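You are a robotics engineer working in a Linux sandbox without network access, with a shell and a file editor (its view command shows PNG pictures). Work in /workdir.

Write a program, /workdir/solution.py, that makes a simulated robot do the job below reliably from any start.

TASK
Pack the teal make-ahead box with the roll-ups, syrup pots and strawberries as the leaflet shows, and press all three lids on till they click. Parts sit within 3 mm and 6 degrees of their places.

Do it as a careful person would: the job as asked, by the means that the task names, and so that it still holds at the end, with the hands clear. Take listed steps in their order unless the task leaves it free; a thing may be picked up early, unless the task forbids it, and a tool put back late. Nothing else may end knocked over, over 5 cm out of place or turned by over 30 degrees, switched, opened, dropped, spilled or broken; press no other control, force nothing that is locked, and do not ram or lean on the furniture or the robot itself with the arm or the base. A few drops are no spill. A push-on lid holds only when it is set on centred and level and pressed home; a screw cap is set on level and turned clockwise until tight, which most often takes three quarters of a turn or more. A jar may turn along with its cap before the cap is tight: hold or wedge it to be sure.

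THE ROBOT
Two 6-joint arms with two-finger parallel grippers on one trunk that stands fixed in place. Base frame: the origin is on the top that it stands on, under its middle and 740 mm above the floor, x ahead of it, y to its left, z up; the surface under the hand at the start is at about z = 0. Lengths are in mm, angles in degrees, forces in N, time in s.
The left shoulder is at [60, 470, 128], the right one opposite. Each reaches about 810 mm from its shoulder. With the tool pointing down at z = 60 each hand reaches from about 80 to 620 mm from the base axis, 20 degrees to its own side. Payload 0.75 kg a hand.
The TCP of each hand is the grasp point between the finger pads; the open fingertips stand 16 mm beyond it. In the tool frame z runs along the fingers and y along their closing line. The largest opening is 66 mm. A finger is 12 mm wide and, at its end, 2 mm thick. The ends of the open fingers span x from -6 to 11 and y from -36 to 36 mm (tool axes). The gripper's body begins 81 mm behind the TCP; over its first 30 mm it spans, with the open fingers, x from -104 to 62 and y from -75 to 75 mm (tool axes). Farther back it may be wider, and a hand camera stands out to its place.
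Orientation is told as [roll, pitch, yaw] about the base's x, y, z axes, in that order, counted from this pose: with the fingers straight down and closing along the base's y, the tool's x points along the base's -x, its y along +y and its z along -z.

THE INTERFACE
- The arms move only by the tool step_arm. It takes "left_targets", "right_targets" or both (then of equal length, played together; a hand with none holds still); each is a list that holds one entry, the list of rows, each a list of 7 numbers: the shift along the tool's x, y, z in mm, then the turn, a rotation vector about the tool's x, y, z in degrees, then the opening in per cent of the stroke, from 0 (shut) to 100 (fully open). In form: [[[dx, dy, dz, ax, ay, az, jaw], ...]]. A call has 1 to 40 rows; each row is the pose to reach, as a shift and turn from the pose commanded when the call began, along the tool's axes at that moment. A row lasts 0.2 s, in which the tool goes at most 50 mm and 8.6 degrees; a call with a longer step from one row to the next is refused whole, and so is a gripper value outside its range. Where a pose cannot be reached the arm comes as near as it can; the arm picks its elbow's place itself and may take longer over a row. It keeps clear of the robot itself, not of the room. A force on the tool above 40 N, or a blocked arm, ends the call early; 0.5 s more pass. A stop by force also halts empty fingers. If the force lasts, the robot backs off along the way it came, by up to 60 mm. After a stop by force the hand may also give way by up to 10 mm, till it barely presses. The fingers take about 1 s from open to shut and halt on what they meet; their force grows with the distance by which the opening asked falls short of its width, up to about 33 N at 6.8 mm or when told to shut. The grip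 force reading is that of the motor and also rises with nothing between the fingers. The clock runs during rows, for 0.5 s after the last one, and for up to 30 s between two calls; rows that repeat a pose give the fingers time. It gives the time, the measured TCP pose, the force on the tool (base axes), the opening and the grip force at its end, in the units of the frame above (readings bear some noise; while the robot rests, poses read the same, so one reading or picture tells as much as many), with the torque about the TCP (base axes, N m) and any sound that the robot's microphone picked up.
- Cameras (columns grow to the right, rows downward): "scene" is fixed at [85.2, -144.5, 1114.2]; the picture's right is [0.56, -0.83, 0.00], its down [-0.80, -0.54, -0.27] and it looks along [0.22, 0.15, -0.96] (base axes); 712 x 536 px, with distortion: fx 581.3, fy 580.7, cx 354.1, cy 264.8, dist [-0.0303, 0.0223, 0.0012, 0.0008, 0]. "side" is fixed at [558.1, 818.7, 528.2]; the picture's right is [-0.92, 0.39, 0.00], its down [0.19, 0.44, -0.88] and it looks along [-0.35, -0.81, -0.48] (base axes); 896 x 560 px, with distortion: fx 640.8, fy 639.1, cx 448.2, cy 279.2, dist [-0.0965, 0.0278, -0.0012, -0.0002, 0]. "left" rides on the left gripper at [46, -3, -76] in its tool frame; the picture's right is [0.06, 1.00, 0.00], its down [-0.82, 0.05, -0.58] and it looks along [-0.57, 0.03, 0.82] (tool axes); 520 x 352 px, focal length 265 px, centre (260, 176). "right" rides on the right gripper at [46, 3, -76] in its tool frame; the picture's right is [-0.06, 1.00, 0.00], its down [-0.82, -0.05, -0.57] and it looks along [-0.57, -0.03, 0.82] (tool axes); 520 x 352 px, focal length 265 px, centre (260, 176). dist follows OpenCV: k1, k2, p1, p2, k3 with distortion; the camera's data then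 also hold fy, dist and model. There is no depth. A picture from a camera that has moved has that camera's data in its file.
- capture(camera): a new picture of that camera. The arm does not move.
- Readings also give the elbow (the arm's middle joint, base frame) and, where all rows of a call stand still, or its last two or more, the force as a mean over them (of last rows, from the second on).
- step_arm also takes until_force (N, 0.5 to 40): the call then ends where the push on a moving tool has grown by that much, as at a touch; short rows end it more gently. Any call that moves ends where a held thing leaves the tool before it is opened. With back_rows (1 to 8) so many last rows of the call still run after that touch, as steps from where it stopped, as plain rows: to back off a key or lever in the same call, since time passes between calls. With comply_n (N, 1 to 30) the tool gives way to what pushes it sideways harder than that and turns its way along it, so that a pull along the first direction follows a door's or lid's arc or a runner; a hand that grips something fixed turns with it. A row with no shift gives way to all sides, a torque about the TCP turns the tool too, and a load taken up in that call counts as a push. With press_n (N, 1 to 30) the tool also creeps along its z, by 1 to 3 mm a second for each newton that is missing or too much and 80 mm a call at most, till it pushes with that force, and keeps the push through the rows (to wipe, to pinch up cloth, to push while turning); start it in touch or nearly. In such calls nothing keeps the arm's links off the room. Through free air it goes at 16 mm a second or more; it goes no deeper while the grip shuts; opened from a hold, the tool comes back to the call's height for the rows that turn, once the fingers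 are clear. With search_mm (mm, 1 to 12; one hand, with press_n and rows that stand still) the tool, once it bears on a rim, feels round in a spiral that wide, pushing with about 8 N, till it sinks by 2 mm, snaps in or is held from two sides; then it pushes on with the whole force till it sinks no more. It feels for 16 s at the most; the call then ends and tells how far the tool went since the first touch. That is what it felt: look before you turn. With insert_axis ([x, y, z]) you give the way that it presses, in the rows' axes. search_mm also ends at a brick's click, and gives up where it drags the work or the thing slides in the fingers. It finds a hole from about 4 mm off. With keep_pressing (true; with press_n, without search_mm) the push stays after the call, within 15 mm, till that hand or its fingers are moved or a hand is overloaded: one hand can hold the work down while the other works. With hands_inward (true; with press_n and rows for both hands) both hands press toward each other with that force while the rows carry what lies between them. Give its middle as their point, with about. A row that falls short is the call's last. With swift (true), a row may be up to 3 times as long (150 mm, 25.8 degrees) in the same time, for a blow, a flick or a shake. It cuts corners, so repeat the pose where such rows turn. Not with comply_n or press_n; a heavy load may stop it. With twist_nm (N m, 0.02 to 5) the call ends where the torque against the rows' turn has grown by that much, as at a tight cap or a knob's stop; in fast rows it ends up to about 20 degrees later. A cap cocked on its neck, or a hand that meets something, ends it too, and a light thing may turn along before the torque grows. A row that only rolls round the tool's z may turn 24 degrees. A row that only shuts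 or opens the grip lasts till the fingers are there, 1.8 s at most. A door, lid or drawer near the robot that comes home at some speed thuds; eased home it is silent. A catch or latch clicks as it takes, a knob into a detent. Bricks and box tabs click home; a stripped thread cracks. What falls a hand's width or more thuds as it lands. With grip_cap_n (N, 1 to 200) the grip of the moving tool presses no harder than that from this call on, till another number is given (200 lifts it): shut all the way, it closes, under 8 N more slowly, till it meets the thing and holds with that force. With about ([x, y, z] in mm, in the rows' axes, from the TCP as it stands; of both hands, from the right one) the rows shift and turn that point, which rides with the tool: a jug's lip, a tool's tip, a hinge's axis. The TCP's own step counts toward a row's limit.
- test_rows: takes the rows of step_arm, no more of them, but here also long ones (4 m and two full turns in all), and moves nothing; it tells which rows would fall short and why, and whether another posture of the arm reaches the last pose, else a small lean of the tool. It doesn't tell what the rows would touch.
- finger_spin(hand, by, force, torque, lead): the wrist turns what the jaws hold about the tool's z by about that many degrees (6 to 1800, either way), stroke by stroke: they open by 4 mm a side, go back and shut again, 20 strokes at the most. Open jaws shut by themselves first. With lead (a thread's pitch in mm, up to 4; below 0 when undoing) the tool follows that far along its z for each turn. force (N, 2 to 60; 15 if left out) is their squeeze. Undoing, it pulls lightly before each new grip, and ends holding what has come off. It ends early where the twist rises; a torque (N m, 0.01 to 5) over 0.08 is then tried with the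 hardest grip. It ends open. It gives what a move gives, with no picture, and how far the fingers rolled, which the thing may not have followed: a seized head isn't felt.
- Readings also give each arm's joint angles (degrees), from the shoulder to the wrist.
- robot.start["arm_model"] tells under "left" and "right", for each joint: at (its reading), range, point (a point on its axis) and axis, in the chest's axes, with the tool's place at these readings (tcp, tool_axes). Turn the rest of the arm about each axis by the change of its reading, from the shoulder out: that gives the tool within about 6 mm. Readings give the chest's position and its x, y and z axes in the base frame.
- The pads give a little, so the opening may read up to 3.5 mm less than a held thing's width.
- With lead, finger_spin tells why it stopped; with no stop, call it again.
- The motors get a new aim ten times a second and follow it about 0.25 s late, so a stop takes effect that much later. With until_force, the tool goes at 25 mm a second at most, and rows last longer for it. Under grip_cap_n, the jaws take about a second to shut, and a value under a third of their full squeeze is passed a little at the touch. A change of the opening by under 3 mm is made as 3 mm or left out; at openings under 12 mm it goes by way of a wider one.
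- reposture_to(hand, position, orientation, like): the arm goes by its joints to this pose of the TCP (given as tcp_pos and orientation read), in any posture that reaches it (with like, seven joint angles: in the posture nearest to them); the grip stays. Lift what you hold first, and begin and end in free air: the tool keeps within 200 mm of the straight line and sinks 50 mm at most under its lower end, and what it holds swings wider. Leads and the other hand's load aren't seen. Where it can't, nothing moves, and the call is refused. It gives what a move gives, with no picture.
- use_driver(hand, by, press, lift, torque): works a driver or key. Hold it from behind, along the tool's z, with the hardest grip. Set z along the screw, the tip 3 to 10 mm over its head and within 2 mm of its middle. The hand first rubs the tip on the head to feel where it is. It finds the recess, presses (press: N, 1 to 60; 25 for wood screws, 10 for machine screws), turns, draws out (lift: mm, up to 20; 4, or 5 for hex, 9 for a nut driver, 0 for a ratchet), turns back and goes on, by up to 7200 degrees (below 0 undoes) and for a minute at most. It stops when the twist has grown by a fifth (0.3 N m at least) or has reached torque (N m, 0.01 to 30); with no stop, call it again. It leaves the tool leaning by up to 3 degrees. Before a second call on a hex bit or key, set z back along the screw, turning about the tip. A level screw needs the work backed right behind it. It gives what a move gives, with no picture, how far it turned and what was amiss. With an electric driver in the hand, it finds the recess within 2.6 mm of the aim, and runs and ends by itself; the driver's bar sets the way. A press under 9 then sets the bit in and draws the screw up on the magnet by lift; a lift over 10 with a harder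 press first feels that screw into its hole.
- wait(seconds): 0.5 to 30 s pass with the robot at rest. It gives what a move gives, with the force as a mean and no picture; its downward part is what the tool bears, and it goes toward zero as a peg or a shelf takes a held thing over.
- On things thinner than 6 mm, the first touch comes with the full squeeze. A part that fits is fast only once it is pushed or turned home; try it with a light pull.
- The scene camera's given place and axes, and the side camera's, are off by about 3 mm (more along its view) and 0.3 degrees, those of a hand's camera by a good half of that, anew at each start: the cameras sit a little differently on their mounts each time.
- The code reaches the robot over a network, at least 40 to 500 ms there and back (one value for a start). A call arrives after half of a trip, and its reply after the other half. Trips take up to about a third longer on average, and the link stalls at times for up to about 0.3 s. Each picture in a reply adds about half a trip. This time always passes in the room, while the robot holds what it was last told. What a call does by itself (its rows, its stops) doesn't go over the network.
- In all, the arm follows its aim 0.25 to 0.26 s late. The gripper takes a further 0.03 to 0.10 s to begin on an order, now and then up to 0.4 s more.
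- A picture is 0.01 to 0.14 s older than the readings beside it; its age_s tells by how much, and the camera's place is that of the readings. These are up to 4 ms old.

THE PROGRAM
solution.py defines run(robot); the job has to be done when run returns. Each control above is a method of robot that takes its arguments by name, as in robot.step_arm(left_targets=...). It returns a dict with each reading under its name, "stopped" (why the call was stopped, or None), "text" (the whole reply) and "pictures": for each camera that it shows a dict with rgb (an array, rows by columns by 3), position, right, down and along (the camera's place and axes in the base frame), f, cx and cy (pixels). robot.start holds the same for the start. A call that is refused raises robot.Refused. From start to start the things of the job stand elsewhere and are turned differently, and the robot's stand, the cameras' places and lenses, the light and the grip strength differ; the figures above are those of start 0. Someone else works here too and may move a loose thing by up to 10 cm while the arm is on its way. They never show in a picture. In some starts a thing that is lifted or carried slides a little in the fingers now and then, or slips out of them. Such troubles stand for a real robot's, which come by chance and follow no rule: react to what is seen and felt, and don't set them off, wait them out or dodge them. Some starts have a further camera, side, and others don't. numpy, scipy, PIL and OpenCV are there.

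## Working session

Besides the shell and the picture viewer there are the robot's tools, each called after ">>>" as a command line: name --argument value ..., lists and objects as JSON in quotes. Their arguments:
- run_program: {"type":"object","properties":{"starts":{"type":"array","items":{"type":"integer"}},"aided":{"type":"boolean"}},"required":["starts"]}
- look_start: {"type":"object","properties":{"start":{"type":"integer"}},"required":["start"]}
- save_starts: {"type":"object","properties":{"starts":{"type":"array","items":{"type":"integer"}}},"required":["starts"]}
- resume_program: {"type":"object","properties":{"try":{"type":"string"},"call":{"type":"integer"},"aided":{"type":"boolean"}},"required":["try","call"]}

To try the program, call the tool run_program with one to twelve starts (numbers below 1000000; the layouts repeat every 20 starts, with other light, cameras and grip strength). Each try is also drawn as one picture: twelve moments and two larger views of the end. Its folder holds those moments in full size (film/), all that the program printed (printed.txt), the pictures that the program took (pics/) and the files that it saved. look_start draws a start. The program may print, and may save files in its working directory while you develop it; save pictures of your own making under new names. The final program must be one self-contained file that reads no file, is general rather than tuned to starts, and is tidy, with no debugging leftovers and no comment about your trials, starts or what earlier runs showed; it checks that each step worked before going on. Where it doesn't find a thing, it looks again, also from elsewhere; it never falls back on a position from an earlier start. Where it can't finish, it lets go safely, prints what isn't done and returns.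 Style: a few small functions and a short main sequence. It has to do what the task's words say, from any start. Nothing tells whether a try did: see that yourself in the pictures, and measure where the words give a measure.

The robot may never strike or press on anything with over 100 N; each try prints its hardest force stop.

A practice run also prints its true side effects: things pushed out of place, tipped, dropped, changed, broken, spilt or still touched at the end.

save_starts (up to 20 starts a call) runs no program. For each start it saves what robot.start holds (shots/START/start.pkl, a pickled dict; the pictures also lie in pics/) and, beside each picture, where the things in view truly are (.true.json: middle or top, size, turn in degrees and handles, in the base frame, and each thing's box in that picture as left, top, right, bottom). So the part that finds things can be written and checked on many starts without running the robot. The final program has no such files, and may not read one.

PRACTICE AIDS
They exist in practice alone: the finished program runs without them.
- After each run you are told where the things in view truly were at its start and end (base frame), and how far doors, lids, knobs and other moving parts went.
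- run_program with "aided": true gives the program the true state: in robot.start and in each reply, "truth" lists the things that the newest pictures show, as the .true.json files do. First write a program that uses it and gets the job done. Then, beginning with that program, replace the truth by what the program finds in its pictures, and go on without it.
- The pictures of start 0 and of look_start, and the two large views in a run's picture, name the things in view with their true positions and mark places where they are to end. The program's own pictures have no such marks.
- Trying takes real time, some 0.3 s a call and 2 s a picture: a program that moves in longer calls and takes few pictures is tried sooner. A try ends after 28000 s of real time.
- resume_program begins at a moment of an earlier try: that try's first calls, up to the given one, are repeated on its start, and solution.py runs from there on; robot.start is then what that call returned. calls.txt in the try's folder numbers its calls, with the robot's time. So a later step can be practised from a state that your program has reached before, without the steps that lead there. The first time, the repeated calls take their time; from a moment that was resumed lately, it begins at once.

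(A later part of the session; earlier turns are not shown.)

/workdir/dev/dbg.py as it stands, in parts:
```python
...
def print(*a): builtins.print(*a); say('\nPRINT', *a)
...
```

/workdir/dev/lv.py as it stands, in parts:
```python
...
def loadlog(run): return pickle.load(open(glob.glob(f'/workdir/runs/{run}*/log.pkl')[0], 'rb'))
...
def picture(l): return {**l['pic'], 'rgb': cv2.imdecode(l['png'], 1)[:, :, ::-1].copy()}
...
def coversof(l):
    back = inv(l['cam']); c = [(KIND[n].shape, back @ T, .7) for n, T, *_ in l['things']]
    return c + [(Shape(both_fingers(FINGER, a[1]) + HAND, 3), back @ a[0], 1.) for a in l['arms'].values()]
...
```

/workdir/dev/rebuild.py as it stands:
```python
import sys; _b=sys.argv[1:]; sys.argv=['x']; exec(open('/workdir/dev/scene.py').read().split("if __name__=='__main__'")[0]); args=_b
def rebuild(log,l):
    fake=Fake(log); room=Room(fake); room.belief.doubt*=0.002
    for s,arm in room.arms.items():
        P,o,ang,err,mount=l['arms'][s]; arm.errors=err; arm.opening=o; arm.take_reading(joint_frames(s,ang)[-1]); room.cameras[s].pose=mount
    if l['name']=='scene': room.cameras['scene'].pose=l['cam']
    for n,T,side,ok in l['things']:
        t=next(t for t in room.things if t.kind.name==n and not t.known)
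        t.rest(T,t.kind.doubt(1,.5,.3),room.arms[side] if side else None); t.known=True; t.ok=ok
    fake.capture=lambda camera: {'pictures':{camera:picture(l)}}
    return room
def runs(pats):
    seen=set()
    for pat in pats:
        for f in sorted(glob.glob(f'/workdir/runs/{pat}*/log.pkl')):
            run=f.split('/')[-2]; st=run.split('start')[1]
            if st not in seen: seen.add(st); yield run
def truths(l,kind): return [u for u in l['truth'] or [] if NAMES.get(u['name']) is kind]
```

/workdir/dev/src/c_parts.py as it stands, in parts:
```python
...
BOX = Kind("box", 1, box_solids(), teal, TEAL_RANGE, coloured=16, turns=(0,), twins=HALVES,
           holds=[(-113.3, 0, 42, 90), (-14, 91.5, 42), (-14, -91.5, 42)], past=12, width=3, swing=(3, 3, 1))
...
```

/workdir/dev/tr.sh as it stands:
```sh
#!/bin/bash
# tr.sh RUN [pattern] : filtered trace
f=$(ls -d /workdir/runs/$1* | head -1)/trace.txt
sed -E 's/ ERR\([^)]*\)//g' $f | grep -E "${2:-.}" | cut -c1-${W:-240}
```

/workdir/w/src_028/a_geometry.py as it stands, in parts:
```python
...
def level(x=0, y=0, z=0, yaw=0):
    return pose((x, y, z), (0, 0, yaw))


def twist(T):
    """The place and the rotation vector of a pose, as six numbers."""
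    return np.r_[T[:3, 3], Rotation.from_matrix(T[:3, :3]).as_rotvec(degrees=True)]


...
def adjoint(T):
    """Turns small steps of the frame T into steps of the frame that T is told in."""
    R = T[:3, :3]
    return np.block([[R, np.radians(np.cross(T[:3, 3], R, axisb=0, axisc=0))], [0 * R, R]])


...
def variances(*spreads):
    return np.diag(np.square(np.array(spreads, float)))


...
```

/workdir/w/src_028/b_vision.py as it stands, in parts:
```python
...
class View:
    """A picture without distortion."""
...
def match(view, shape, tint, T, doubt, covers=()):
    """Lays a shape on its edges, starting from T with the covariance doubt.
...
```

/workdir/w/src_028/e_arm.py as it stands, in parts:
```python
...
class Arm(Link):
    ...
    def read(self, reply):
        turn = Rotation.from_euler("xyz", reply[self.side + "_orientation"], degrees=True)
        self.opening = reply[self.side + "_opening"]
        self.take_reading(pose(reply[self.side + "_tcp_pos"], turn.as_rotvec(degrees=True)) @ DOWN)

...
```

View /workdir/w/s.png

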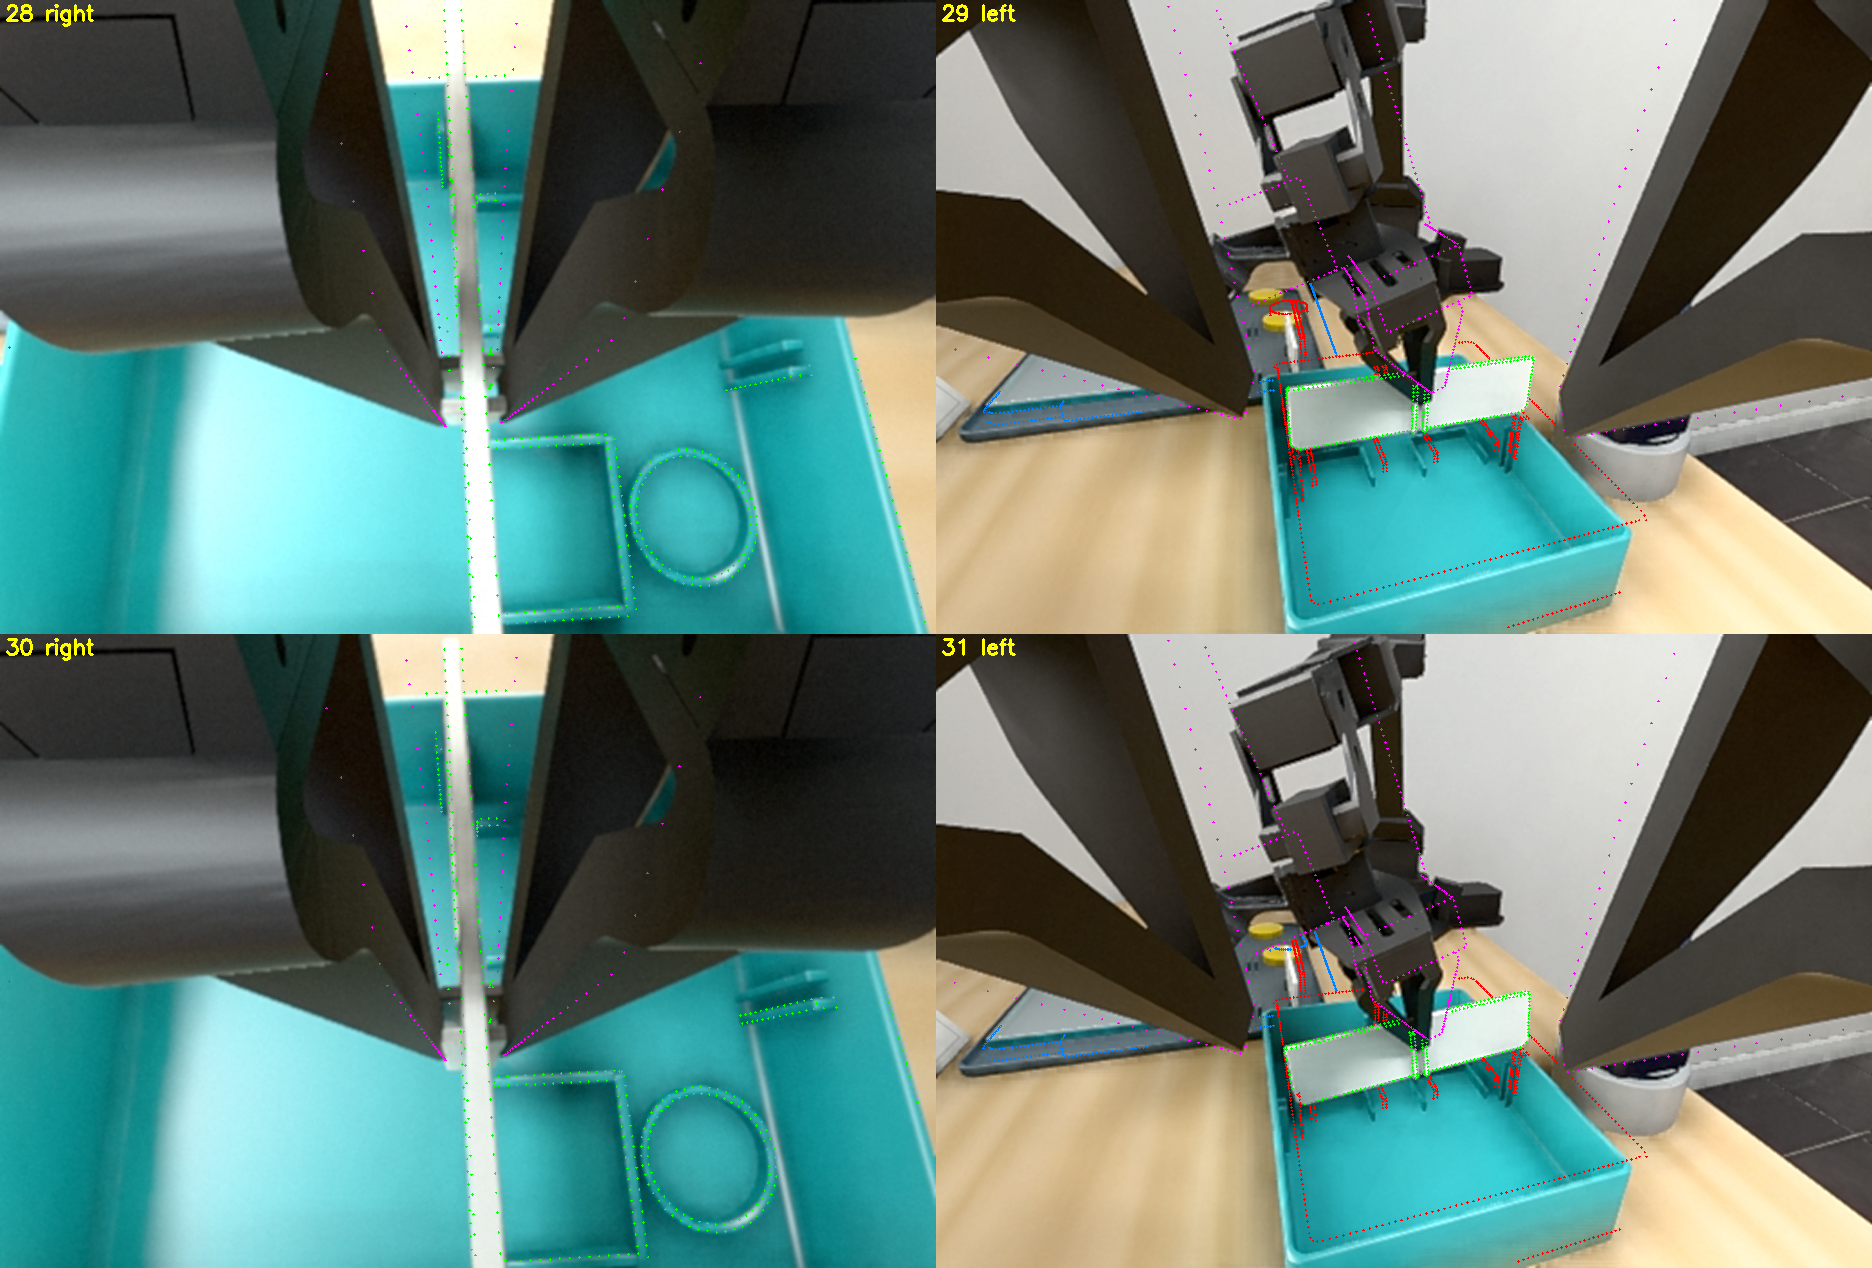

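```bash
cd /workdir && W=420 dev/tr.sh 028_start41 '^LOOK (19|2[0-9]|31) '; grep -E '^LOOK (2[5-9]) ' runs/028_start41/trace.txt | grep -oE '^LOOK [0-9]+|(box|long divider) [^;]*ERR\([^)]*\)'; python3 dev/lv.py 028_start41 25,26,27 3 1.25
```

```text
LOOK 19 #47 right 0.5s: box <0.85/0.76/1 0.84/0.75/1>; roll-up; strawberry ?? <0.48/0.48/0>; syrup pot NO <0.24/0.31/1>; syrup pot NO <0.04/0.11/0> OFF [1.  4.8 0.2]
LOOK 20 #52 left 0.3s: box <0.97/0.81/1 0.97/0.81/1>; roll-up ?? <0.47/0.46/9>; roll-up; roll-up; roll-up; strawberry ?? <0.42/0.42/0>
LOOK 21 #54 left 0.2s: box <0.98/0.90/10 0.98/0.93/0> d[-1.  -2.2 -0.  -0.  -0.  -0.1]; roll-up NO <0.34/0.31/0>; roll-up; roll-up; roll-up; strawberry NO <0.24/0.24/0>
LOOK 22 #57 right 0.3s: pot lid; pot lid; short divider d[-2.  -0.4 -0.1 -0.   0.  -0.2]; long divider <0.97/0.97/0 0.97/0.97/0>
LOOK 23 #59 right 0.2s: pot lid; short divider; long divider <0.95/0.94/0 0.95/0.95/0>
LOOK 24 #62 right 0.2s: short divider NO <0.08/0.08/0>; long divider <0.82/0.81/0 0.82/0.81/0>
LOOK 25 #66 right 0.1s: long divider ?? <0.43/0.43/3 0.44/0.44/2 0.44/0.50/1>
LOOK 26 #69 right 0.3s: box <0.92/0.80/4 0.95/0.82/1>; long divider <0.72/0.74/2 0.72/0.75/1>
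LOOK 27 #70 left 0.6s: box NO <0.09/0.13/2 0.19/0.27/5>; box lid NO <0.18/0.18/0>; pot lid NO <0.03/0.04/0>; pot lid NO <0.02/0.02/0>; short divider NO <0.11/0.11/0>; long divider <0.06/0.07/0 0.82/0.76/13> d[  9.5   0.5 -10.5   0.1  -0.1  -0.1]
LOOK 28 #73 right 0.3s: box <0.81/0.77/3 0.81/0.80/2>; long divider <0.79/0.76/1 0.79/0.78/1>
LOOK 29 #74 left 0.4s: box NO <0.12/0.14/1 0.34/0.41/11>; box lid ?? <0.42/0.42/1>; pot lid NO <0.02/0.06/0>; short divider NO <0.07/0.07/0>; long divider <0.91/0.84/2 0.90/0.83/1>
LOOK 31 #78 left 0.4s: box NO <0.11/0.13/0 0.35/0.41/9>; box lid ?? <0.45/0.45/0>; short divider NO <0.06/0.05/0>; long divider <0.22/0.22/0 0.91/0.85/6> d[-3.2  0.2 -0.1  0.1  5.8  0. ]
LOOK 25
LOOK 26
long divider <0.72/0.74/2 0.72/0.75/1> ERR(0.3 -3.1 -0.4|0.4)
LOOK 27
long divider <0.06/0.07/0 0.82/0.76/13> d[  9.5   0.5 -10.5   0.1  -0.1  -0.1] ERR(9.8 -2.6 -10.8|0.4)
LOOK 28
long divider <0.79/0.76/1 0.79/0.78/1> ERR(8.9 -3.0 -9.2|-0.4)
LOOK 29
long divider <0.91/0.84/2 0.90/0.83/1> ERR(9.0 -2.8 -8.7|-0.4)
```

View /workdir/w/s.png

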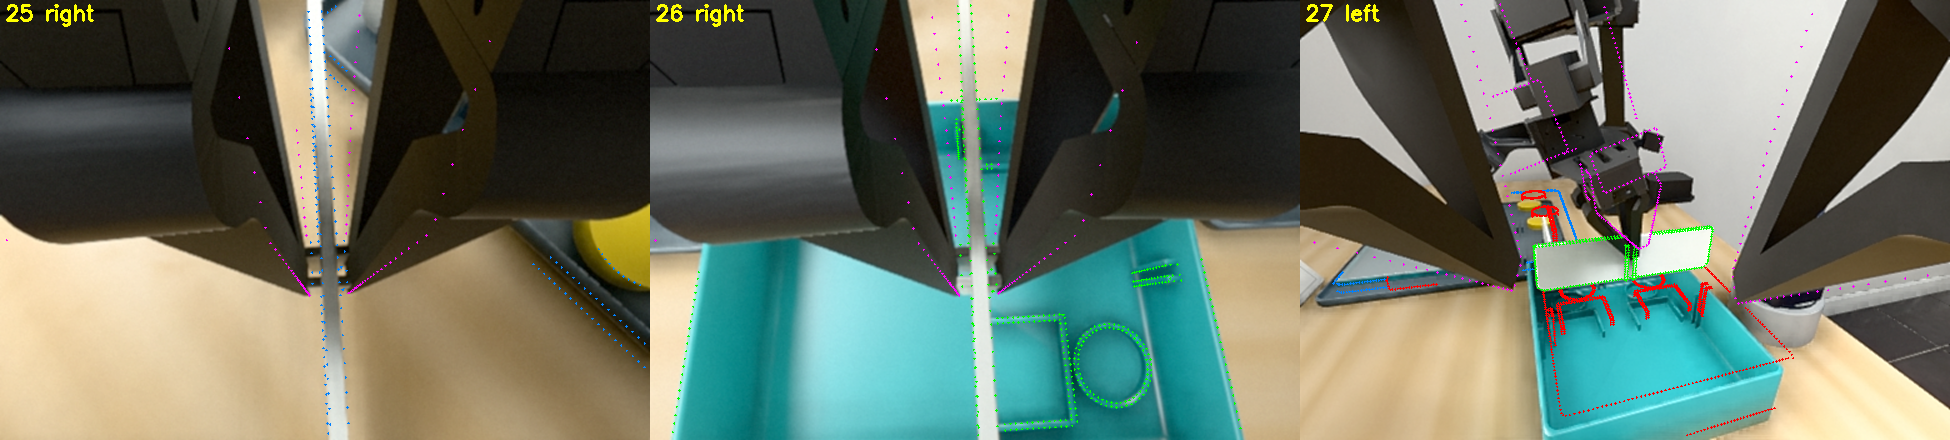

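```bash
cd /workdir && W=330 dev/tr.sh 028_start41 '^LOOK ([0-9]|1[0-8]) ' | grep left | cut -c1-300; python3 - <<'EOF'
import sys; sys.argv=['x']; exec(open('/workdir/dev/rebuild.py').read())
log=loadlog('028_start41'); L={l['n']:l for l in log if l['kind']=='look'}
for n,l in L.items():
    if l['name']=='left' and n<70:
        P,o,ang,err,mount=l['arms']['left']; b=truths(l,BOX); s=''
        if b:
            B=level(*b[0]['centre'][:2],0,b[0]['yaw']); T=inv(l['cam'])@B; A=adjoint(inv(T))
            f=match(View(picture(l)),BOX.shape,teal,T,A@variances(3,3,3,1.5,1.5,1.5)@A.T+variances(1,1,1,.3,.3,.3),coversof(l)[-2:])
            if f: s='%.2f'%f.score+str(twist(T@inv(f.pose)).round(1))
        if n<32 or n%4==3: print(n,ang.round(),err.round(1),s)
EOF
```

```text
LOOK 2 #7 left 0.3s: box <0.87/0.63/4 0.87/0.62/4> d[-2.2  0.9  0.  -0.  -0.  -1.1]; roll-up d[  3.7 -16.1   1.4   0.    0.   -0.9]
LOOK 3 #9 left 0.3s: box ?? <0.40/0.33/4 0.39/0.33/2>; pot lid NO <0.02/0.04/0>; pot lid NO <0.02/0.02/0>; short divider NO <0.25/0.23/1>
LOOK 4 #11 left 0.4s: box <0.54/0.50/4 0.67/0.58/3> d[ 0.8 -0.8  0.  -0.  -0.1  1.4]; roll-up d[ 2.2 -5.9  0.8  0.  -0.   0.5]; roll-up d[ 0.7 -3.4  0.5 -0.  -0.   0.3]; roll-up d[-1.5 -1.3  0.2  0.  -0.   0.3]; short divider d[ 2.7 -0.5 -0.  -0.  -0.   0.3]
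LOOK 5 #13 left 0.3s: box ?? <0.43/0.40/1>; rack d[15.7 -5.8 -0.  -0.1 -0.   0.9]; roll-up d[ 0.  -1.9 -0.7  0.  -0.  -1.4]; roll-up d[-0.2 -2.  -0.3 -0.   0.  -1. ]; roll-up d[ 0.3 -3.6 -1.3 -0.   0.  -0.7]; roll-up d[ 0.8 -4.1 -1.9  0.  -0.  -1.1]; strawberry NO <0.12/0.12/2>; strawberry NO <0.12/
LOOK 10 #26 left 0.2s: box <0.87/0.85/12 0.98/0.83/2>; roll-up; roll-up; roll-up d[ 1.5 -0.3 -0.4 -0.  -0.1  1.4]
LOOK 11 #28 left 0.1s: box <0.65/0.63/1 0.98/0.95/2> d[ 0.6 -6.1 -0.  -0.  -0.   0.1]; roll-up
LOOK 12 #31 left 0.1s: box <1.00/0.93/2 0.99/0.95/0>; roll-up; roll-up
LOOK 13 #35 left 0.2s: box <0.92/0.92/2 0.90/0.87/0>; roll-up; roll-up
LOOK 14 #38 left 0.2s: box <0.89/0.89/1 0.89/0.89/0>
LOOK 16 #42 left 0.2s: box <0.90/0.90/0 0.91/0.91/0>
LOOK 18 #46 left 0.1s: box <0.85/0.85/0 0.94/0.94/0>
2 [-58.  12.  76.   0.  80.   0.] [-1.3  1.4  0.5  3.5 -1.2  0.  -0.  -0.1 -0.2 -0.2 -0.2 -0.3] 0.62[-6.  -2.1 -4.1  0.3  0.7 -0.7]
3 [-40.  18.  73. -20.  78.  58.] [-1.3  1.4  0.5  3.5 -1.2  0.  -0.  -0.1 -0.2 -0.2 -0.2 -0.3] 0.77[-2.8  6.9 -9.1 -1.9 -0.8 -1.5]
4 [-72.  17.  76.  13.  77. -58.] [-1.5  1.6  0.1  3.2 -0.7 -1.8 -0.  -0.1 -0.2 -0.1 -0.1 -0.4] 0.71[ 4.6  6.4 -5.3  1.6 -0.   0.3]
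5 [-29. -26. 118.  -4.  80.   2.] [-1.2  1.5  0.1  2.8 -0.8 -0.5 -0.  -0.1 -0.2 -0.4 -0.   0.2] 0.99[-0.8  0.3 -0.2 -0.1 -1.4 -0.9]
10 [-52.  21.  73.  -2.  86. -49.] [-0.7  1.5 -0.3  2.5 -0.5 -0.2 -0.1 -0.  -0.1  0.3 -0.7 -0.2] 0.82[ 5.4  1.4 -3.8  1.  -0.8 -0.5]
11 [-49.  29.  73.  -2.  78. -47.] [-0.6  1.9 -0.8  2.2 -0.2  0.1 -0.1 -0.  -0.2  0.4 -0.5 -1.1] 0.94[ 1.7 -0.5 -1.  -0.2  0.6  0. ]
12 [-50.  29.  76.  -2.  75. -47.] [-0.4  2.  -1.1  2.1  0.   0.3 -0.1 -0.  -0.2  0.5 -0.3 -1.6] 0.97[ 2.3  0.2  1.1  0.2  0.7 -0.1]
13 [-50.  30.  78.  -2.  73. -48.] [-0.4  2.  -1.2  2.1  0.1  0.2 -0.1 -0.  -0.2  0.7 -0.3 -1.7] 0.93[ 2.1 -0.4  0.2  0.3  0.6  0.3]
14 [-71.   6. 102.  -1.  72. -72.] [-0.4  2.  -1.2  2.1  0.1  0.2 -0.1 -0.  -0.2  0.7 -0.4 -1.7] 0.42[ 1.9  0.3  0.6 -0.   0.5  0.6]
16 [-70.  11. 108.  -2.  60. -71.] [-0.5  1.4 -0.4  2.2 -0.1 -0.3 -0.1 -0.  -0.2  1.1 -0.4 -1.3] 0.94[2.9 0.1 1.  0.2 0.8 0.6]
18 [-70.  12. 109.  -4.  58. -69.] [-0.5  1.4 -0.3  2.2 -0.2 -0.3 -0.1 -0.  -0.2  1.2 -0.4 -1. ] 0.97[ 3.4 -0.3  0.3  0.4  0.7  0.7]
20 [-75.   2.  99.  -2.  77. -75.] [-0.4  1.4 -0.1  1.9 -0.3 -0.1 -0.1 -0.  -0.3  1.1 -0.2 -0.6] 0.87[ 6.4  3.  -2.7  0.8 -0.6  0.1]
21 [-70.   8. 104.  -2.  67. -71.] [-0.4  1.3 -0.2  1.9 -0.3 -0.1 -0.1 -0.  -0.3  1.2 -0.2 -0.6] 0.93[ 3.7  0.9  0.4 -0.1 -0.3  0.3]
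27 [-39. -11. 111. -34.  72.  79.] [-0.4  1.1  0.   1.8 -0.4 -0.1 -0.1 -0.1 -0.4  1.5 -0.1 -0.5] 0.60[-2.4  1.8 -2.7 -1.5 -1.2  0.2]
29 [-39. -12. 111. -34.  72.  79.] [-0.4  1.1  0.1  1.7 -0.3 -0.1 -0.1 -0.1 -0.4  1.6 -0.1 -0.3] 0.59[-2.7  1.3 -3.1 -1.2 -1.1  0.1]
31 [-39. -12. 111. -34.  72.  79.] [-0.4  1.2  0.1  1.6 -0.2 -0.  -0.1 -0.1 -0.5  1.6 -0.1 -0.3] 0.53[-2.6  1.2 -3.1 -1.1 -1.1  0.1]
35 [-39. -12. 111. -34.  72.  79.] [-0.4  1.1  0.1  1.6 -0.3  0.  -0.1 -0.1 -0.5  1.6 -0.1 -0.2] 0.53[-2.5  0.9 -3.  -1.  -1.1  0.1]
39 [-39. -12. 111. -34.  72.  79.] [-0.4  1.1  0.1  1.6 -0.3  0.  -0.1 -0.1 -0.5  1.7 -0.1 -0.3] 0.55[-2.2  1.  -3.2 -1.  -1.1  0.1]
43 [-39. -12. 111. -34.  72.  79.] [-0.4  1.2  0.1  1.5 -0.2  0.1 -0.1 -0.1 -0.5  1.8  0.1  0. ] 0.61[-3.1  0.3 -3.1 -1.  -0.9  0.2]
47 [-39. -12. 111. -34.  72.  79.] [-0.4  1.1  0.1  1.5 -0.2  0.1 -0.1 -0.1 -0.5  1.9  0.1 -0.1] 0.59[-3.1  0.7 -3.1 -0.9 -0.9  0.1]
51 [-39. -12. 111. -34.  72.  79.] [-0.4  1.2  0.1  1.5 -0.1  0.1 -0.1 -0.1 -0.6  1.9 -0.   0.1] 0.62[-2.5  0.7 -2.8 -0.8 -1.   0.1]
55 [-39. -12. 111. -34.  72.  79.] [-0.4  1.3  0.   1.5 -0.1  0.1 -0.1 -0.1 -0.6  1.9  0.   0.2] 0.92[-1.3 -0.2 -1.8 -0.9 -1.1 -0.4]
59 [-53. -16. 120.  -2.  75. -12.] [-0.5  1.5 -0.   1.4 -0.2  0.1 -0.1 -0.1 -0.5  1.8  0.4  1.8] 0.89[ 0.9 -2.1 -3.9  0.3 -0.5 -0.4]
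63 [-64.  32.  63.  -1.  85.  25.] [-0.4  1.5 -0.3  1.3 -0.2  0.2 -0.1 -0.1 -0.4  1.9  0.3  2.2] 0.53[-2.4 -0.3 -0.2  0.4 -1.5 -0.9]
67 [-65.  35.  72.  -1.  73.  25.] [-0.4  1.5 -0.2  1.3 -0.2  0.2 -0.1 -0.1 -0.4  2.   0.3  2.3] 0.97[-1.5 -1.   0.5  0.8 -0.3 -0.3]
```

```bash
cd /workdir && wc -l dev/src/*.py && cat dev/src/a_geometry.py dev/src/b_vision.py
```

```text
  170 dev/src/a_geometry.py
  190 dev/src/b_vision.py
  195 dev/src/c_parts.py
   70 dev/src/d_belief.py
  233 dev/src/e_arm.py
  226 dev/src/f_room.py
  467 dev/src/g_job.py
 1551 total
"""Packs the make-ahead box as its leaflet shows and presses the three lids on.

The scene camera finds the things; the hand cameras measure them by matching
outlines of known shapes. The same pictures calibrate the arms, whose motor
readings are some degrees off. Lengths are in mm, angles in degrees.
"""
from collections import namedtuple
from dataclasses import dataclass
from functools import lru_cache
from itertools import islice, product

import cv2
import numpy as np
from numpy.linalg import inv, norm
from scipy import ndimage
from scipy.linalg import block_diag
from scipy.spatial import ConvexHull
from scipy.spatial.transform import Rotation


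# ---------------------------------------------------------------- geometry

def pose(place=(0, 0, 0), turn=(0, 0, 0)):
    """A 4 x 4 pose from a place and a rotation vector."""
    T = np.eye(4)
    T[:3, :3] = cv2.Rodrigues(np.radians(np.asarray(turn, float)))[0]
    T[:3, 3] = place
    return T


def level(x=0, y=0, z=0, yaw=0):
    return pose((x, y, z), (0, 0, yaw))


def twist(T):
    """The place and the rotation vector of a pose, as six numbers."""
    return np.r_[T[:3, 3], Rotation.from_matrix(T[:3, :3]).as_rotvec(degrees=True)]


def nudged(T, step):
    return T @ pose(step[:3], step[3:])


DOWN = pose(turn=(0, 180, 0))


def raised(T, height):
    return level(z=height) @ T


def adjoint(T):
    """Turns small steps of the frame T into steps of the frame that T is told in."""
    R = T[:3, :3]
    return np.block([[R, np.radians(np.cross(T[:3, 3], R, axisb=0, axisc=0))], [0 * R, R]])


def heading(T):
    return np.degrees(np.arctan2(T[1, 0], T[0, 0]))


def upright(T, z=None):
    """The level pose with the same place and heading, or else at this height."""
    return level(T[0, 3], T[1, 3], T[2, 3] if z is None else z, heading(T))


def apart(A, B):
    """The distance between two poses, seen from above."""
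    return norm(A[:2, 3] - B[:2, 3])


def wrap(angle, period=360):
    return (angle + period / 2) % period - period / 2


def carried(T, points):
    return np.asarray(points, float) @ T[:3, :3].T + T[:3, 3]


def variances(*spreads):
    return np.diag(np.square(np.array(spreads, float)))


def block(xs, ys, zs):
    return np.array([(x, y, z) for x in xs for y in ys for z in zs], float)


def lathe(profile, sides=32):
    """The corners of a round solid from its (radius, height) profile."""
    a = np.arange(sides) * 2 * np.pi / sides
    return np.vstack([np.c_[r * np.cos(a), r * np.sin(a), np.full(sides, z)] for r, z in profile])


def rounded(x, y, radius, profile, steps=3):
    """Copies of an (outset, height) profile round a rectangle with round corners."""
    out, z = np.array(profile, float).T
    loop = []
    for k, (sx, sy) in enumerate([(1, 1), (-1, 1), (-1, -1), (1, -1)]):
        for a in (k + np.linspace(0, 1, steps + 1)) * np.pi / 2:
            loop.append(np.c_[sx * (x - radius) + (radius + out) * np.cos(a),
                              sy * (y - radius) + (radius + out) * np.sin(a), z])
    return loop


def wall(loop):
    """The convex pieces between neighbouring profiles of a closed loop."""
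    return [np.r_[a, b] for a, b in zip(loop, loop[1:] + loop[:1]) if norm(a - b) > 1e-6]


class Shape:
    """A union of convex solids, with sample points along its edges."""

    def __init__(self, solids, spacing=3.0):
        hulls = [ConvexHull(points) for points in solids]
        self.corners = [h.points[h.vertices] for h in hulls]
        self.planes = [np.unique(h.equations.round(5), axis=0) for h in hulls]
        every = np.vstack(self.corners)
        self.bounds = block(*zip(every.min(0), every.max(0)))
        samples = []
        for k, hull in enumerate(hulls):
            rows = self._edge_samples(hull, spacing)
            for planes in self.planes[:k] + self.planes[k + 1:]:
                rows = rows[(rows[:, :3] @ planes[:, :3].T + planes[:, 3]).max(1) > 0.02]
            samples.append(rows)
        samples = np.vstack(samples)
        self.points, self.along, self.face_a, self.face_b = np.split(samples[:, :12], 4, axis=1)
        self.length, self.broad_a, self.broad_b = samples[:, 12], samples[:, 13] > 20, samples[:, 14] > 20
        self.sharp = (self.face_a * self.face_b).sum(1) < 0.6

    @staticmethod
    def _edge_samples(hull, spacing):
        rows, normals = [], hull.equations[:, :3]
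        for i, triangle in enumerate(hull.simplices):
            for corner, j in enumerate(hull.neighbors[i]):
                if j > i and normals[i] @ normals[j] < 0.9999:
                    a, b = hull.points[np.delete(triangle, corner)]
                    size = norm(b - a)
                    n = max(1, round(size / spacing))
                    breadths = norm(np.cross(hull.points[hull.simplices[[i, j]]] - a, b - a), axis=2).max(1) / size
                    rows += [[*(a + (b - a) * (m + 0.5) / n), *(b - a) / size,
                              *normals[i], *normals[j], size / n, *breadths] for m in range(n)]
        return np.array(rows)

    @staticmethod
    def _near(seen, rays, grow):
        """Which rays pass through the rectangle round these points of a camera's frame."""
        if seen[:, 2].min() < 5:
            return np.full(len(rays), seen[:, 2].max() > 5)
        flat, margin = seen[:, :2] / seen[:, 2:], (2 * abs(grow) + 0.1) / seen[:, 2].min()
        return ((rays[:, :2] > flat.min(0) - margin) & (rays[:, :2] < flat.max(0) + margin)).all(1)

    def depth(self, T, rays, grow=0.0):
        """How deep the rays (x, y, 1) of a camera go before they meet the shape at T."""
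        depth, back = np.full(len(rays), np.inf), inv(T)
        if not self._near(carried(T, self.bounds), rays, grow).any():
            return depth
        origin, ways = back[:3, 3], rays @ back[:3, :3].T
        for corners, planes in zip(self.corners, self.planes):
            near = self._near(carried(T, corners), rays, grow)
            if near.any():
                slope = ways[near] @ planes[:, :3].T + 1e-12
                t = -(planes[:, :3] @ origin + planes[:, 3] - grow) / slope
                enter, leave = np.where(slope < 0, t, 0).max(1), np.where(slope > 0, t, np.inf).min(1)
                depth[near] = np.minimum(depth[near], np.where(enter < leave, enter, np.inf))
        return depth

    def gap(self, points):
        """About how far the nearest of these points is from the shape, up to 15; negative inside."""
        low, high = self.bounds[0] - 15, self.bounds[-1] + 15
        points = points[((points > low) & (points < high)).all(1)]
        return min((points @ planes[:, :3].T + planes[:, 3]).max(1).min(initial=15) for planes in self.planes)


# ---------------------------------------------------------------- pictures

GRAZE = 0.3
WOOD = np.array([190, 152, 110])
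WOOD_RANGE = ((18, 46), (0.25, 0.58), (60, 252))


def in_range(image, bounds):
    """From 0 to 1: whether colours lie within soft bounds of hue, saturation and value."""
    hsv = cv2.cvtColor(image.astype(np.float32), cv2.COLOR_RGB2HSV)
    hsv[..., 0] = (hsv[..., 0] + 60) % 360 - 60
    low, high = np.array(bounds, float).T
    return np.clip(np.minimum(hsv - low, high - hsv) / (4, 0.12, 50) + 0.5, 0, 1).prod(-1)


class View:
    """A picture without distortion."""

    def __init__(self, picture):
        rgb = picture["rgb"]
        self.focal = picture["f"]
        self.centre = np.array([picture["cx"], picture["cy"]]) - 0.5
        if picture.get("dist") is not None:
            u, v = self.centre
            given = np.array([[self.focal, 0, u], [0, picture["fy"], v], [0, 0, 1]])
            ideal = np.array([[self.focal, 0, u], [0, self.focal, v], [0, 0, 1]])
            rgb = cv2.undistort(rgb, given, np.array(picture["dist"], float), None, ideal)
        self.image = cv2.GaussianBlur(rgb.astype(np.float32), (0, 0), 0.6)
        self.size = np.array(rgb.shape[1::-1])
        turn = Rotation.from_matrix(np.c_[picture["right"], picture["down"], picture["along"]])
        self.told_pose = pose(picture["position"], turn.as_rotvec(degrees=True))

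    def pixels(self, points):
        return points[..., :2] / points[..., 2:] * self.focal + self.centre

    def rays(self, pixels):
        return np.c_[(pixels - self.centre) / self.focal, np.ones(len(pixels))]

    def holds(self, pixels):
        return ((pixels > 3) & (pixels < self.size - 4)).all(-1)

    def colours(self, pixels):
        return cv2.remap(self.image, pixels.astype(np.float32), None, cv2.INTER_LINEAR,
                         borderMode=cv2.BORDER_REPLICATE)

    def likeness(self, bounds):
        """How well each pixel lies in a colour range, with the table top as a white card."""
        wood = in_range(self.image, WOOD_RANGE) > 0.5
        gain = WOOD / np.median(self.image[wood], axis=0) if wood.mean() > 0.03 else 1
        return in_range(self.image * gain, bounds)


class Outline:
    """The edges of a shape that a view shows, given the shape's pose T in the camera."""

    def __init__(self, view, shape, T, covers=()):
        points, turn = carried(T, shape.points), T[:3, :3]
        rays = points @ turn / norm(points, axis=1, keepdims=True)
        a, b = -(shape.face_a * rays).sum(1), -(shape.face_b * rays).sum(1)
        drawn = np.where(shape.sharp, (a > 0) | (b > 0), a * b < 0)
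        # A broad face at a grazing angle mirrors what lies beyond it, so its far edge does not show.
        mirror = (np.maximum(a, b) < GRAZE) & np.where(a > b, shape.broad_a, shape.broad_b)
        i = np.flatnonzero(drawn & ~mirror & (points[:, 2] > 20))
        i = i[view.holds(view.pixels(points[i]))]
        for cover, place, grow in [*covers, (shape, T, -0.1)]:
            i = i[cover.depth(place, points[i] / points[i, 2:], grow) > points[i, 2] - 0.3]
        points, self.index = points[i], i
        self.pixels, self.play = view.pixels(points), 0.3 * view.focal / points[:, 2]
        step = view.pixels(points + 0.1 * shape.along[i] @ turn.T) - self.pixels + 1e-9
        self.tangent = step / norm(step, axis=1, keepdims=True)
        self.normal = self.tangent @ [[0, 1], [-1, 0]]
        inside = [np.isfinite(shape.depth(T, view.rays(self.pixels + s * self.normal))) for s in (0.6, -0.6)]
        self.normal[inside[0]] *= -1
        self.outer = inside[0] != inside[1]
        self.weight = np.minimum(10 * norm(step, axis=1) * shape.length[i], 6) * np.where(self.outer, 1, 0.3)
        pull = np.c_[self.normal, -(self.normal * points[:, :2]).sum(1) / points[:, 2]]
        pull = pull * view.focal / points[:, 2:] @ turn
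        self.slopes = np.c_[pull, np.radians(np.cross(shape.points[i], pull))]

    def evidence(self, view, tint, reach):
        """Where edges cross each sample's normal, and how much each looks like the shape's."""
        steps = np.arange(-2 * reach - 6, 2 * reach + 7) / 2
        line = self.pixels[:, None] + steps[:, None] * self.normal[:, None]
        strips = [view.colours(line + s * self.tangent[:, None]) for s in (-1, 0, 1)]
        colour = sum(strips) / 3
        scale = ndimage.uniform_filter1d(colour.mean(2), 9, axis=1) + 40
        change = norm(np.roll(colour, -1, 1) - np.roll(colour, 1, 1), axis=2) / scale
        sideways = norm(strips[2] - strips[0], axis=2) / scale / 2
        before, after = np.roll(change, 1, 1), np.roll(change, -1, 1)
        peak = (change > before) & (change >= after) & (abs(steps) <= reach)
        offset = steps + peak * 0.25 * (before - after) / np.minimum(before - 2 * change + after, -1e-6)
        hue = tint(colour)
        drop = np.clip(np.roll(hue, 4, 1) - np.roll(hue, -4, 1), -0.2, 0.8)
        likeness = np.where(self.outer[:, None], 0.2 + drop, 0.6)
        return offset, peak * likeness * change ** 2 / (change ** 2 + 4 * sideways ** 2 + 0.04 ** 2)


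def best_guess(outline, strength, doubt, reach):
    """The step of pose, among those that the doubt allows, that lays most samples on edges."""
    random = np.random.default_rng(0)
    rows, middle = np.arange(len(strength))[:, None], strength.shape[1] // 2
    mean, spread, firmness = np.zeros(6), doubt, inv(doubt)
    for blur in np.geomspace(max(reach / 5, 1.5), 0.8, 6):
        field = np.minimum(ndimage.gaussian_filter1d(strength, 2 * blur, axis=1) * 5 * blur, 1)
        guesses = random.multivariate_normal(mean, spread, 600, check_valid="ignore")
        columns = np.clip(np.rint(2 * outline.slopes @ guesses.T).astype(int) + middle, 0, 2 * middle)
        score = 0.1 * outline.weight @ field[rows, columns] - 0.5 * (guesses @ firmness * guesses).sum(1)
        best = guesses[np.argsort(score)[-30:]]
        mean, spread = best[-8:].mean(0), 1.5 * np.cov(best.T)
    return mean


Fit = namedtuple("Fit", "pose information pull share score length surprise")


def match(view, shape, tint, T, doubt, covers=()):
    """Lays a shape on its edges, starting from T with the covariance doubt.

    Gives the pose, the information and the pull that the edges have on it, and how much
    they confirm of the silhouette (share) and of the whole length of edges in view (score);
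    None if little is in view.
    """
    expected, firmness = T, inv(doubt)
    for stage in range(4):
        outline = Outline(view, shape, T, covers)
        if outline.weight.sum() < 25:
            return None
        J = outline.slopes
        if stage == 0:
            reach = int(np.clip(3 * np.sqrt(np.percentile((J @ doubt * J).sum(1), 80)), 3, 60))
            T = nudged(T, best_guess(outline, outline.evidence(view, tint, reach)[1], doubt, reach))
            continue
        offset, strength = outline.evidence(view, tint, 7)
        step, so_far = np.zeros(6), twist(inv(expected) @ T)
        for blur in np.geomspace(2.5 / stage, 0.6, 6):
            miss, width = offset - (J @ step)[:, None], np.hypot(blur, outline.play)
            vote = strength * np.exp(-0.5 * (miss / width[:, None]) ** 2)
            total = vote.sum(1)
            weight = outline.weight * total / (total + 0.15) / (15 * width ** 2)
            information = J.T @ (J * weight[:, None])
            pull = J.T @ (weight * (vote * miss).sum(1) / (total + 1e-9))
            step += np.linalg.solve(information + firmness, pull - firmness @ (so_far + step))
        T = nudged(T, step)
    confirmed = np.minimum(total / np.where(outline.outer, 0.6, 0.45), 1)
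    share, score = (np.average(confirmed, weights=outline.weight * k + 1e-6) for k in (outline.outer, 1))
    shift = twist(inv(expected) @ T)
    return Fit(T, information, firmness @ shift, share, score, outline.weight.sum(), shift @ firmness @ shift)


CELL = 2.5
TABLE = np.stack(np.meshgrid(np.arange(-40, 600, CELL), np.arange(-620, 660, CELL), indexing="ij"), -1)


def footprint(solids, yaw):
    """A pattern that is positive under the solids and negative round them."""
    corners = [carried(level(yaw=yaw), solid)[:, 1::-1] / CELL for solid in solids]
    half = int(abs(np.vstack(corners)).max()) + 7

    def filled(groups):
        mask = np.zeros((2 * half + 1, 2 * half + 1), np.uint8)
        for points in groups:
            cv2.fillConvexPoly(mask, cv2.convexHull(np.rint((points + half) * 8).astype(np.int32)), 1, shift=3)
        return mask

    inside, distance = filled(corners), ndimage.distance_transform_edt(1 - filled([np.vstack(corners)]))
    round_it = (distance > 1) & (distance < 5)
    return (inside / inside.sum() - round_it / round_it.sum()).astype(np.float32)


def likely_places(view, camera, kind):
    """Where a kind of thing stands out in its colour: (x, y, yaw), the likeliest first."""
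    solids = kind.solids[:kind.coloured]
    corners = np.vstack(solids)
    layers = np.dstack([kind.tint(view.image), view.likeness(kind.colour)]).astype(np.float32)
    plan = np.zeros(TABLE.shape, np.float32)
    for z in np.linspace(corners[:, 2].min(), corners[:, 2].max(), 5)[2:] + 3 - kind.bottom:
        seen = carried(inv(camera), np.dstack([TABLE, np.full(TABLE.shape[:2], z)]))
        pixels = view.pixels(np.maximum(seen, (-np.inf, -np.inf, 1))).astype(np.float32)
        plan += cv2.remap(layers, pixels, None, cv2.INTER_LINEAR, borderMode=cv2.BORDER_REPLICATE) / 3
    yaws = [0] if len(kind.turns) > 2 else np.arange(0, 180, np.degrees(5 / abs(corners[:, :2]).max()))
    patterns = [footprint(solids, yaw) for yaw in yaws]
    stand_out, coloured = plan.sum(-1), (plan[..., 1] + kind.gloss) * (view.holds(pixels) & (TABLE[..., 0] < 540))
    scores = np.array([cv2.filter2D(stand_out, -1, pattern) * cv2.filter2D(coloured, -1, pattern.clip(0))
                       for pattern in patterns])
    best, room = scores.max(0), max(13, int(np.ptp(corners[:, :2], axis=0).min() / CELL))
    peaks = np.argwhere((best == ndimage.maximum_filter(best, room)) & (best > 0.04))
    peaks = sorted(map(tuple, peaks), key=lambda cell: -best[cell])
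    return [(*TABLE[i, j], yaws[scores[:, i, j].argmax()]) for i, j in peaks]
```

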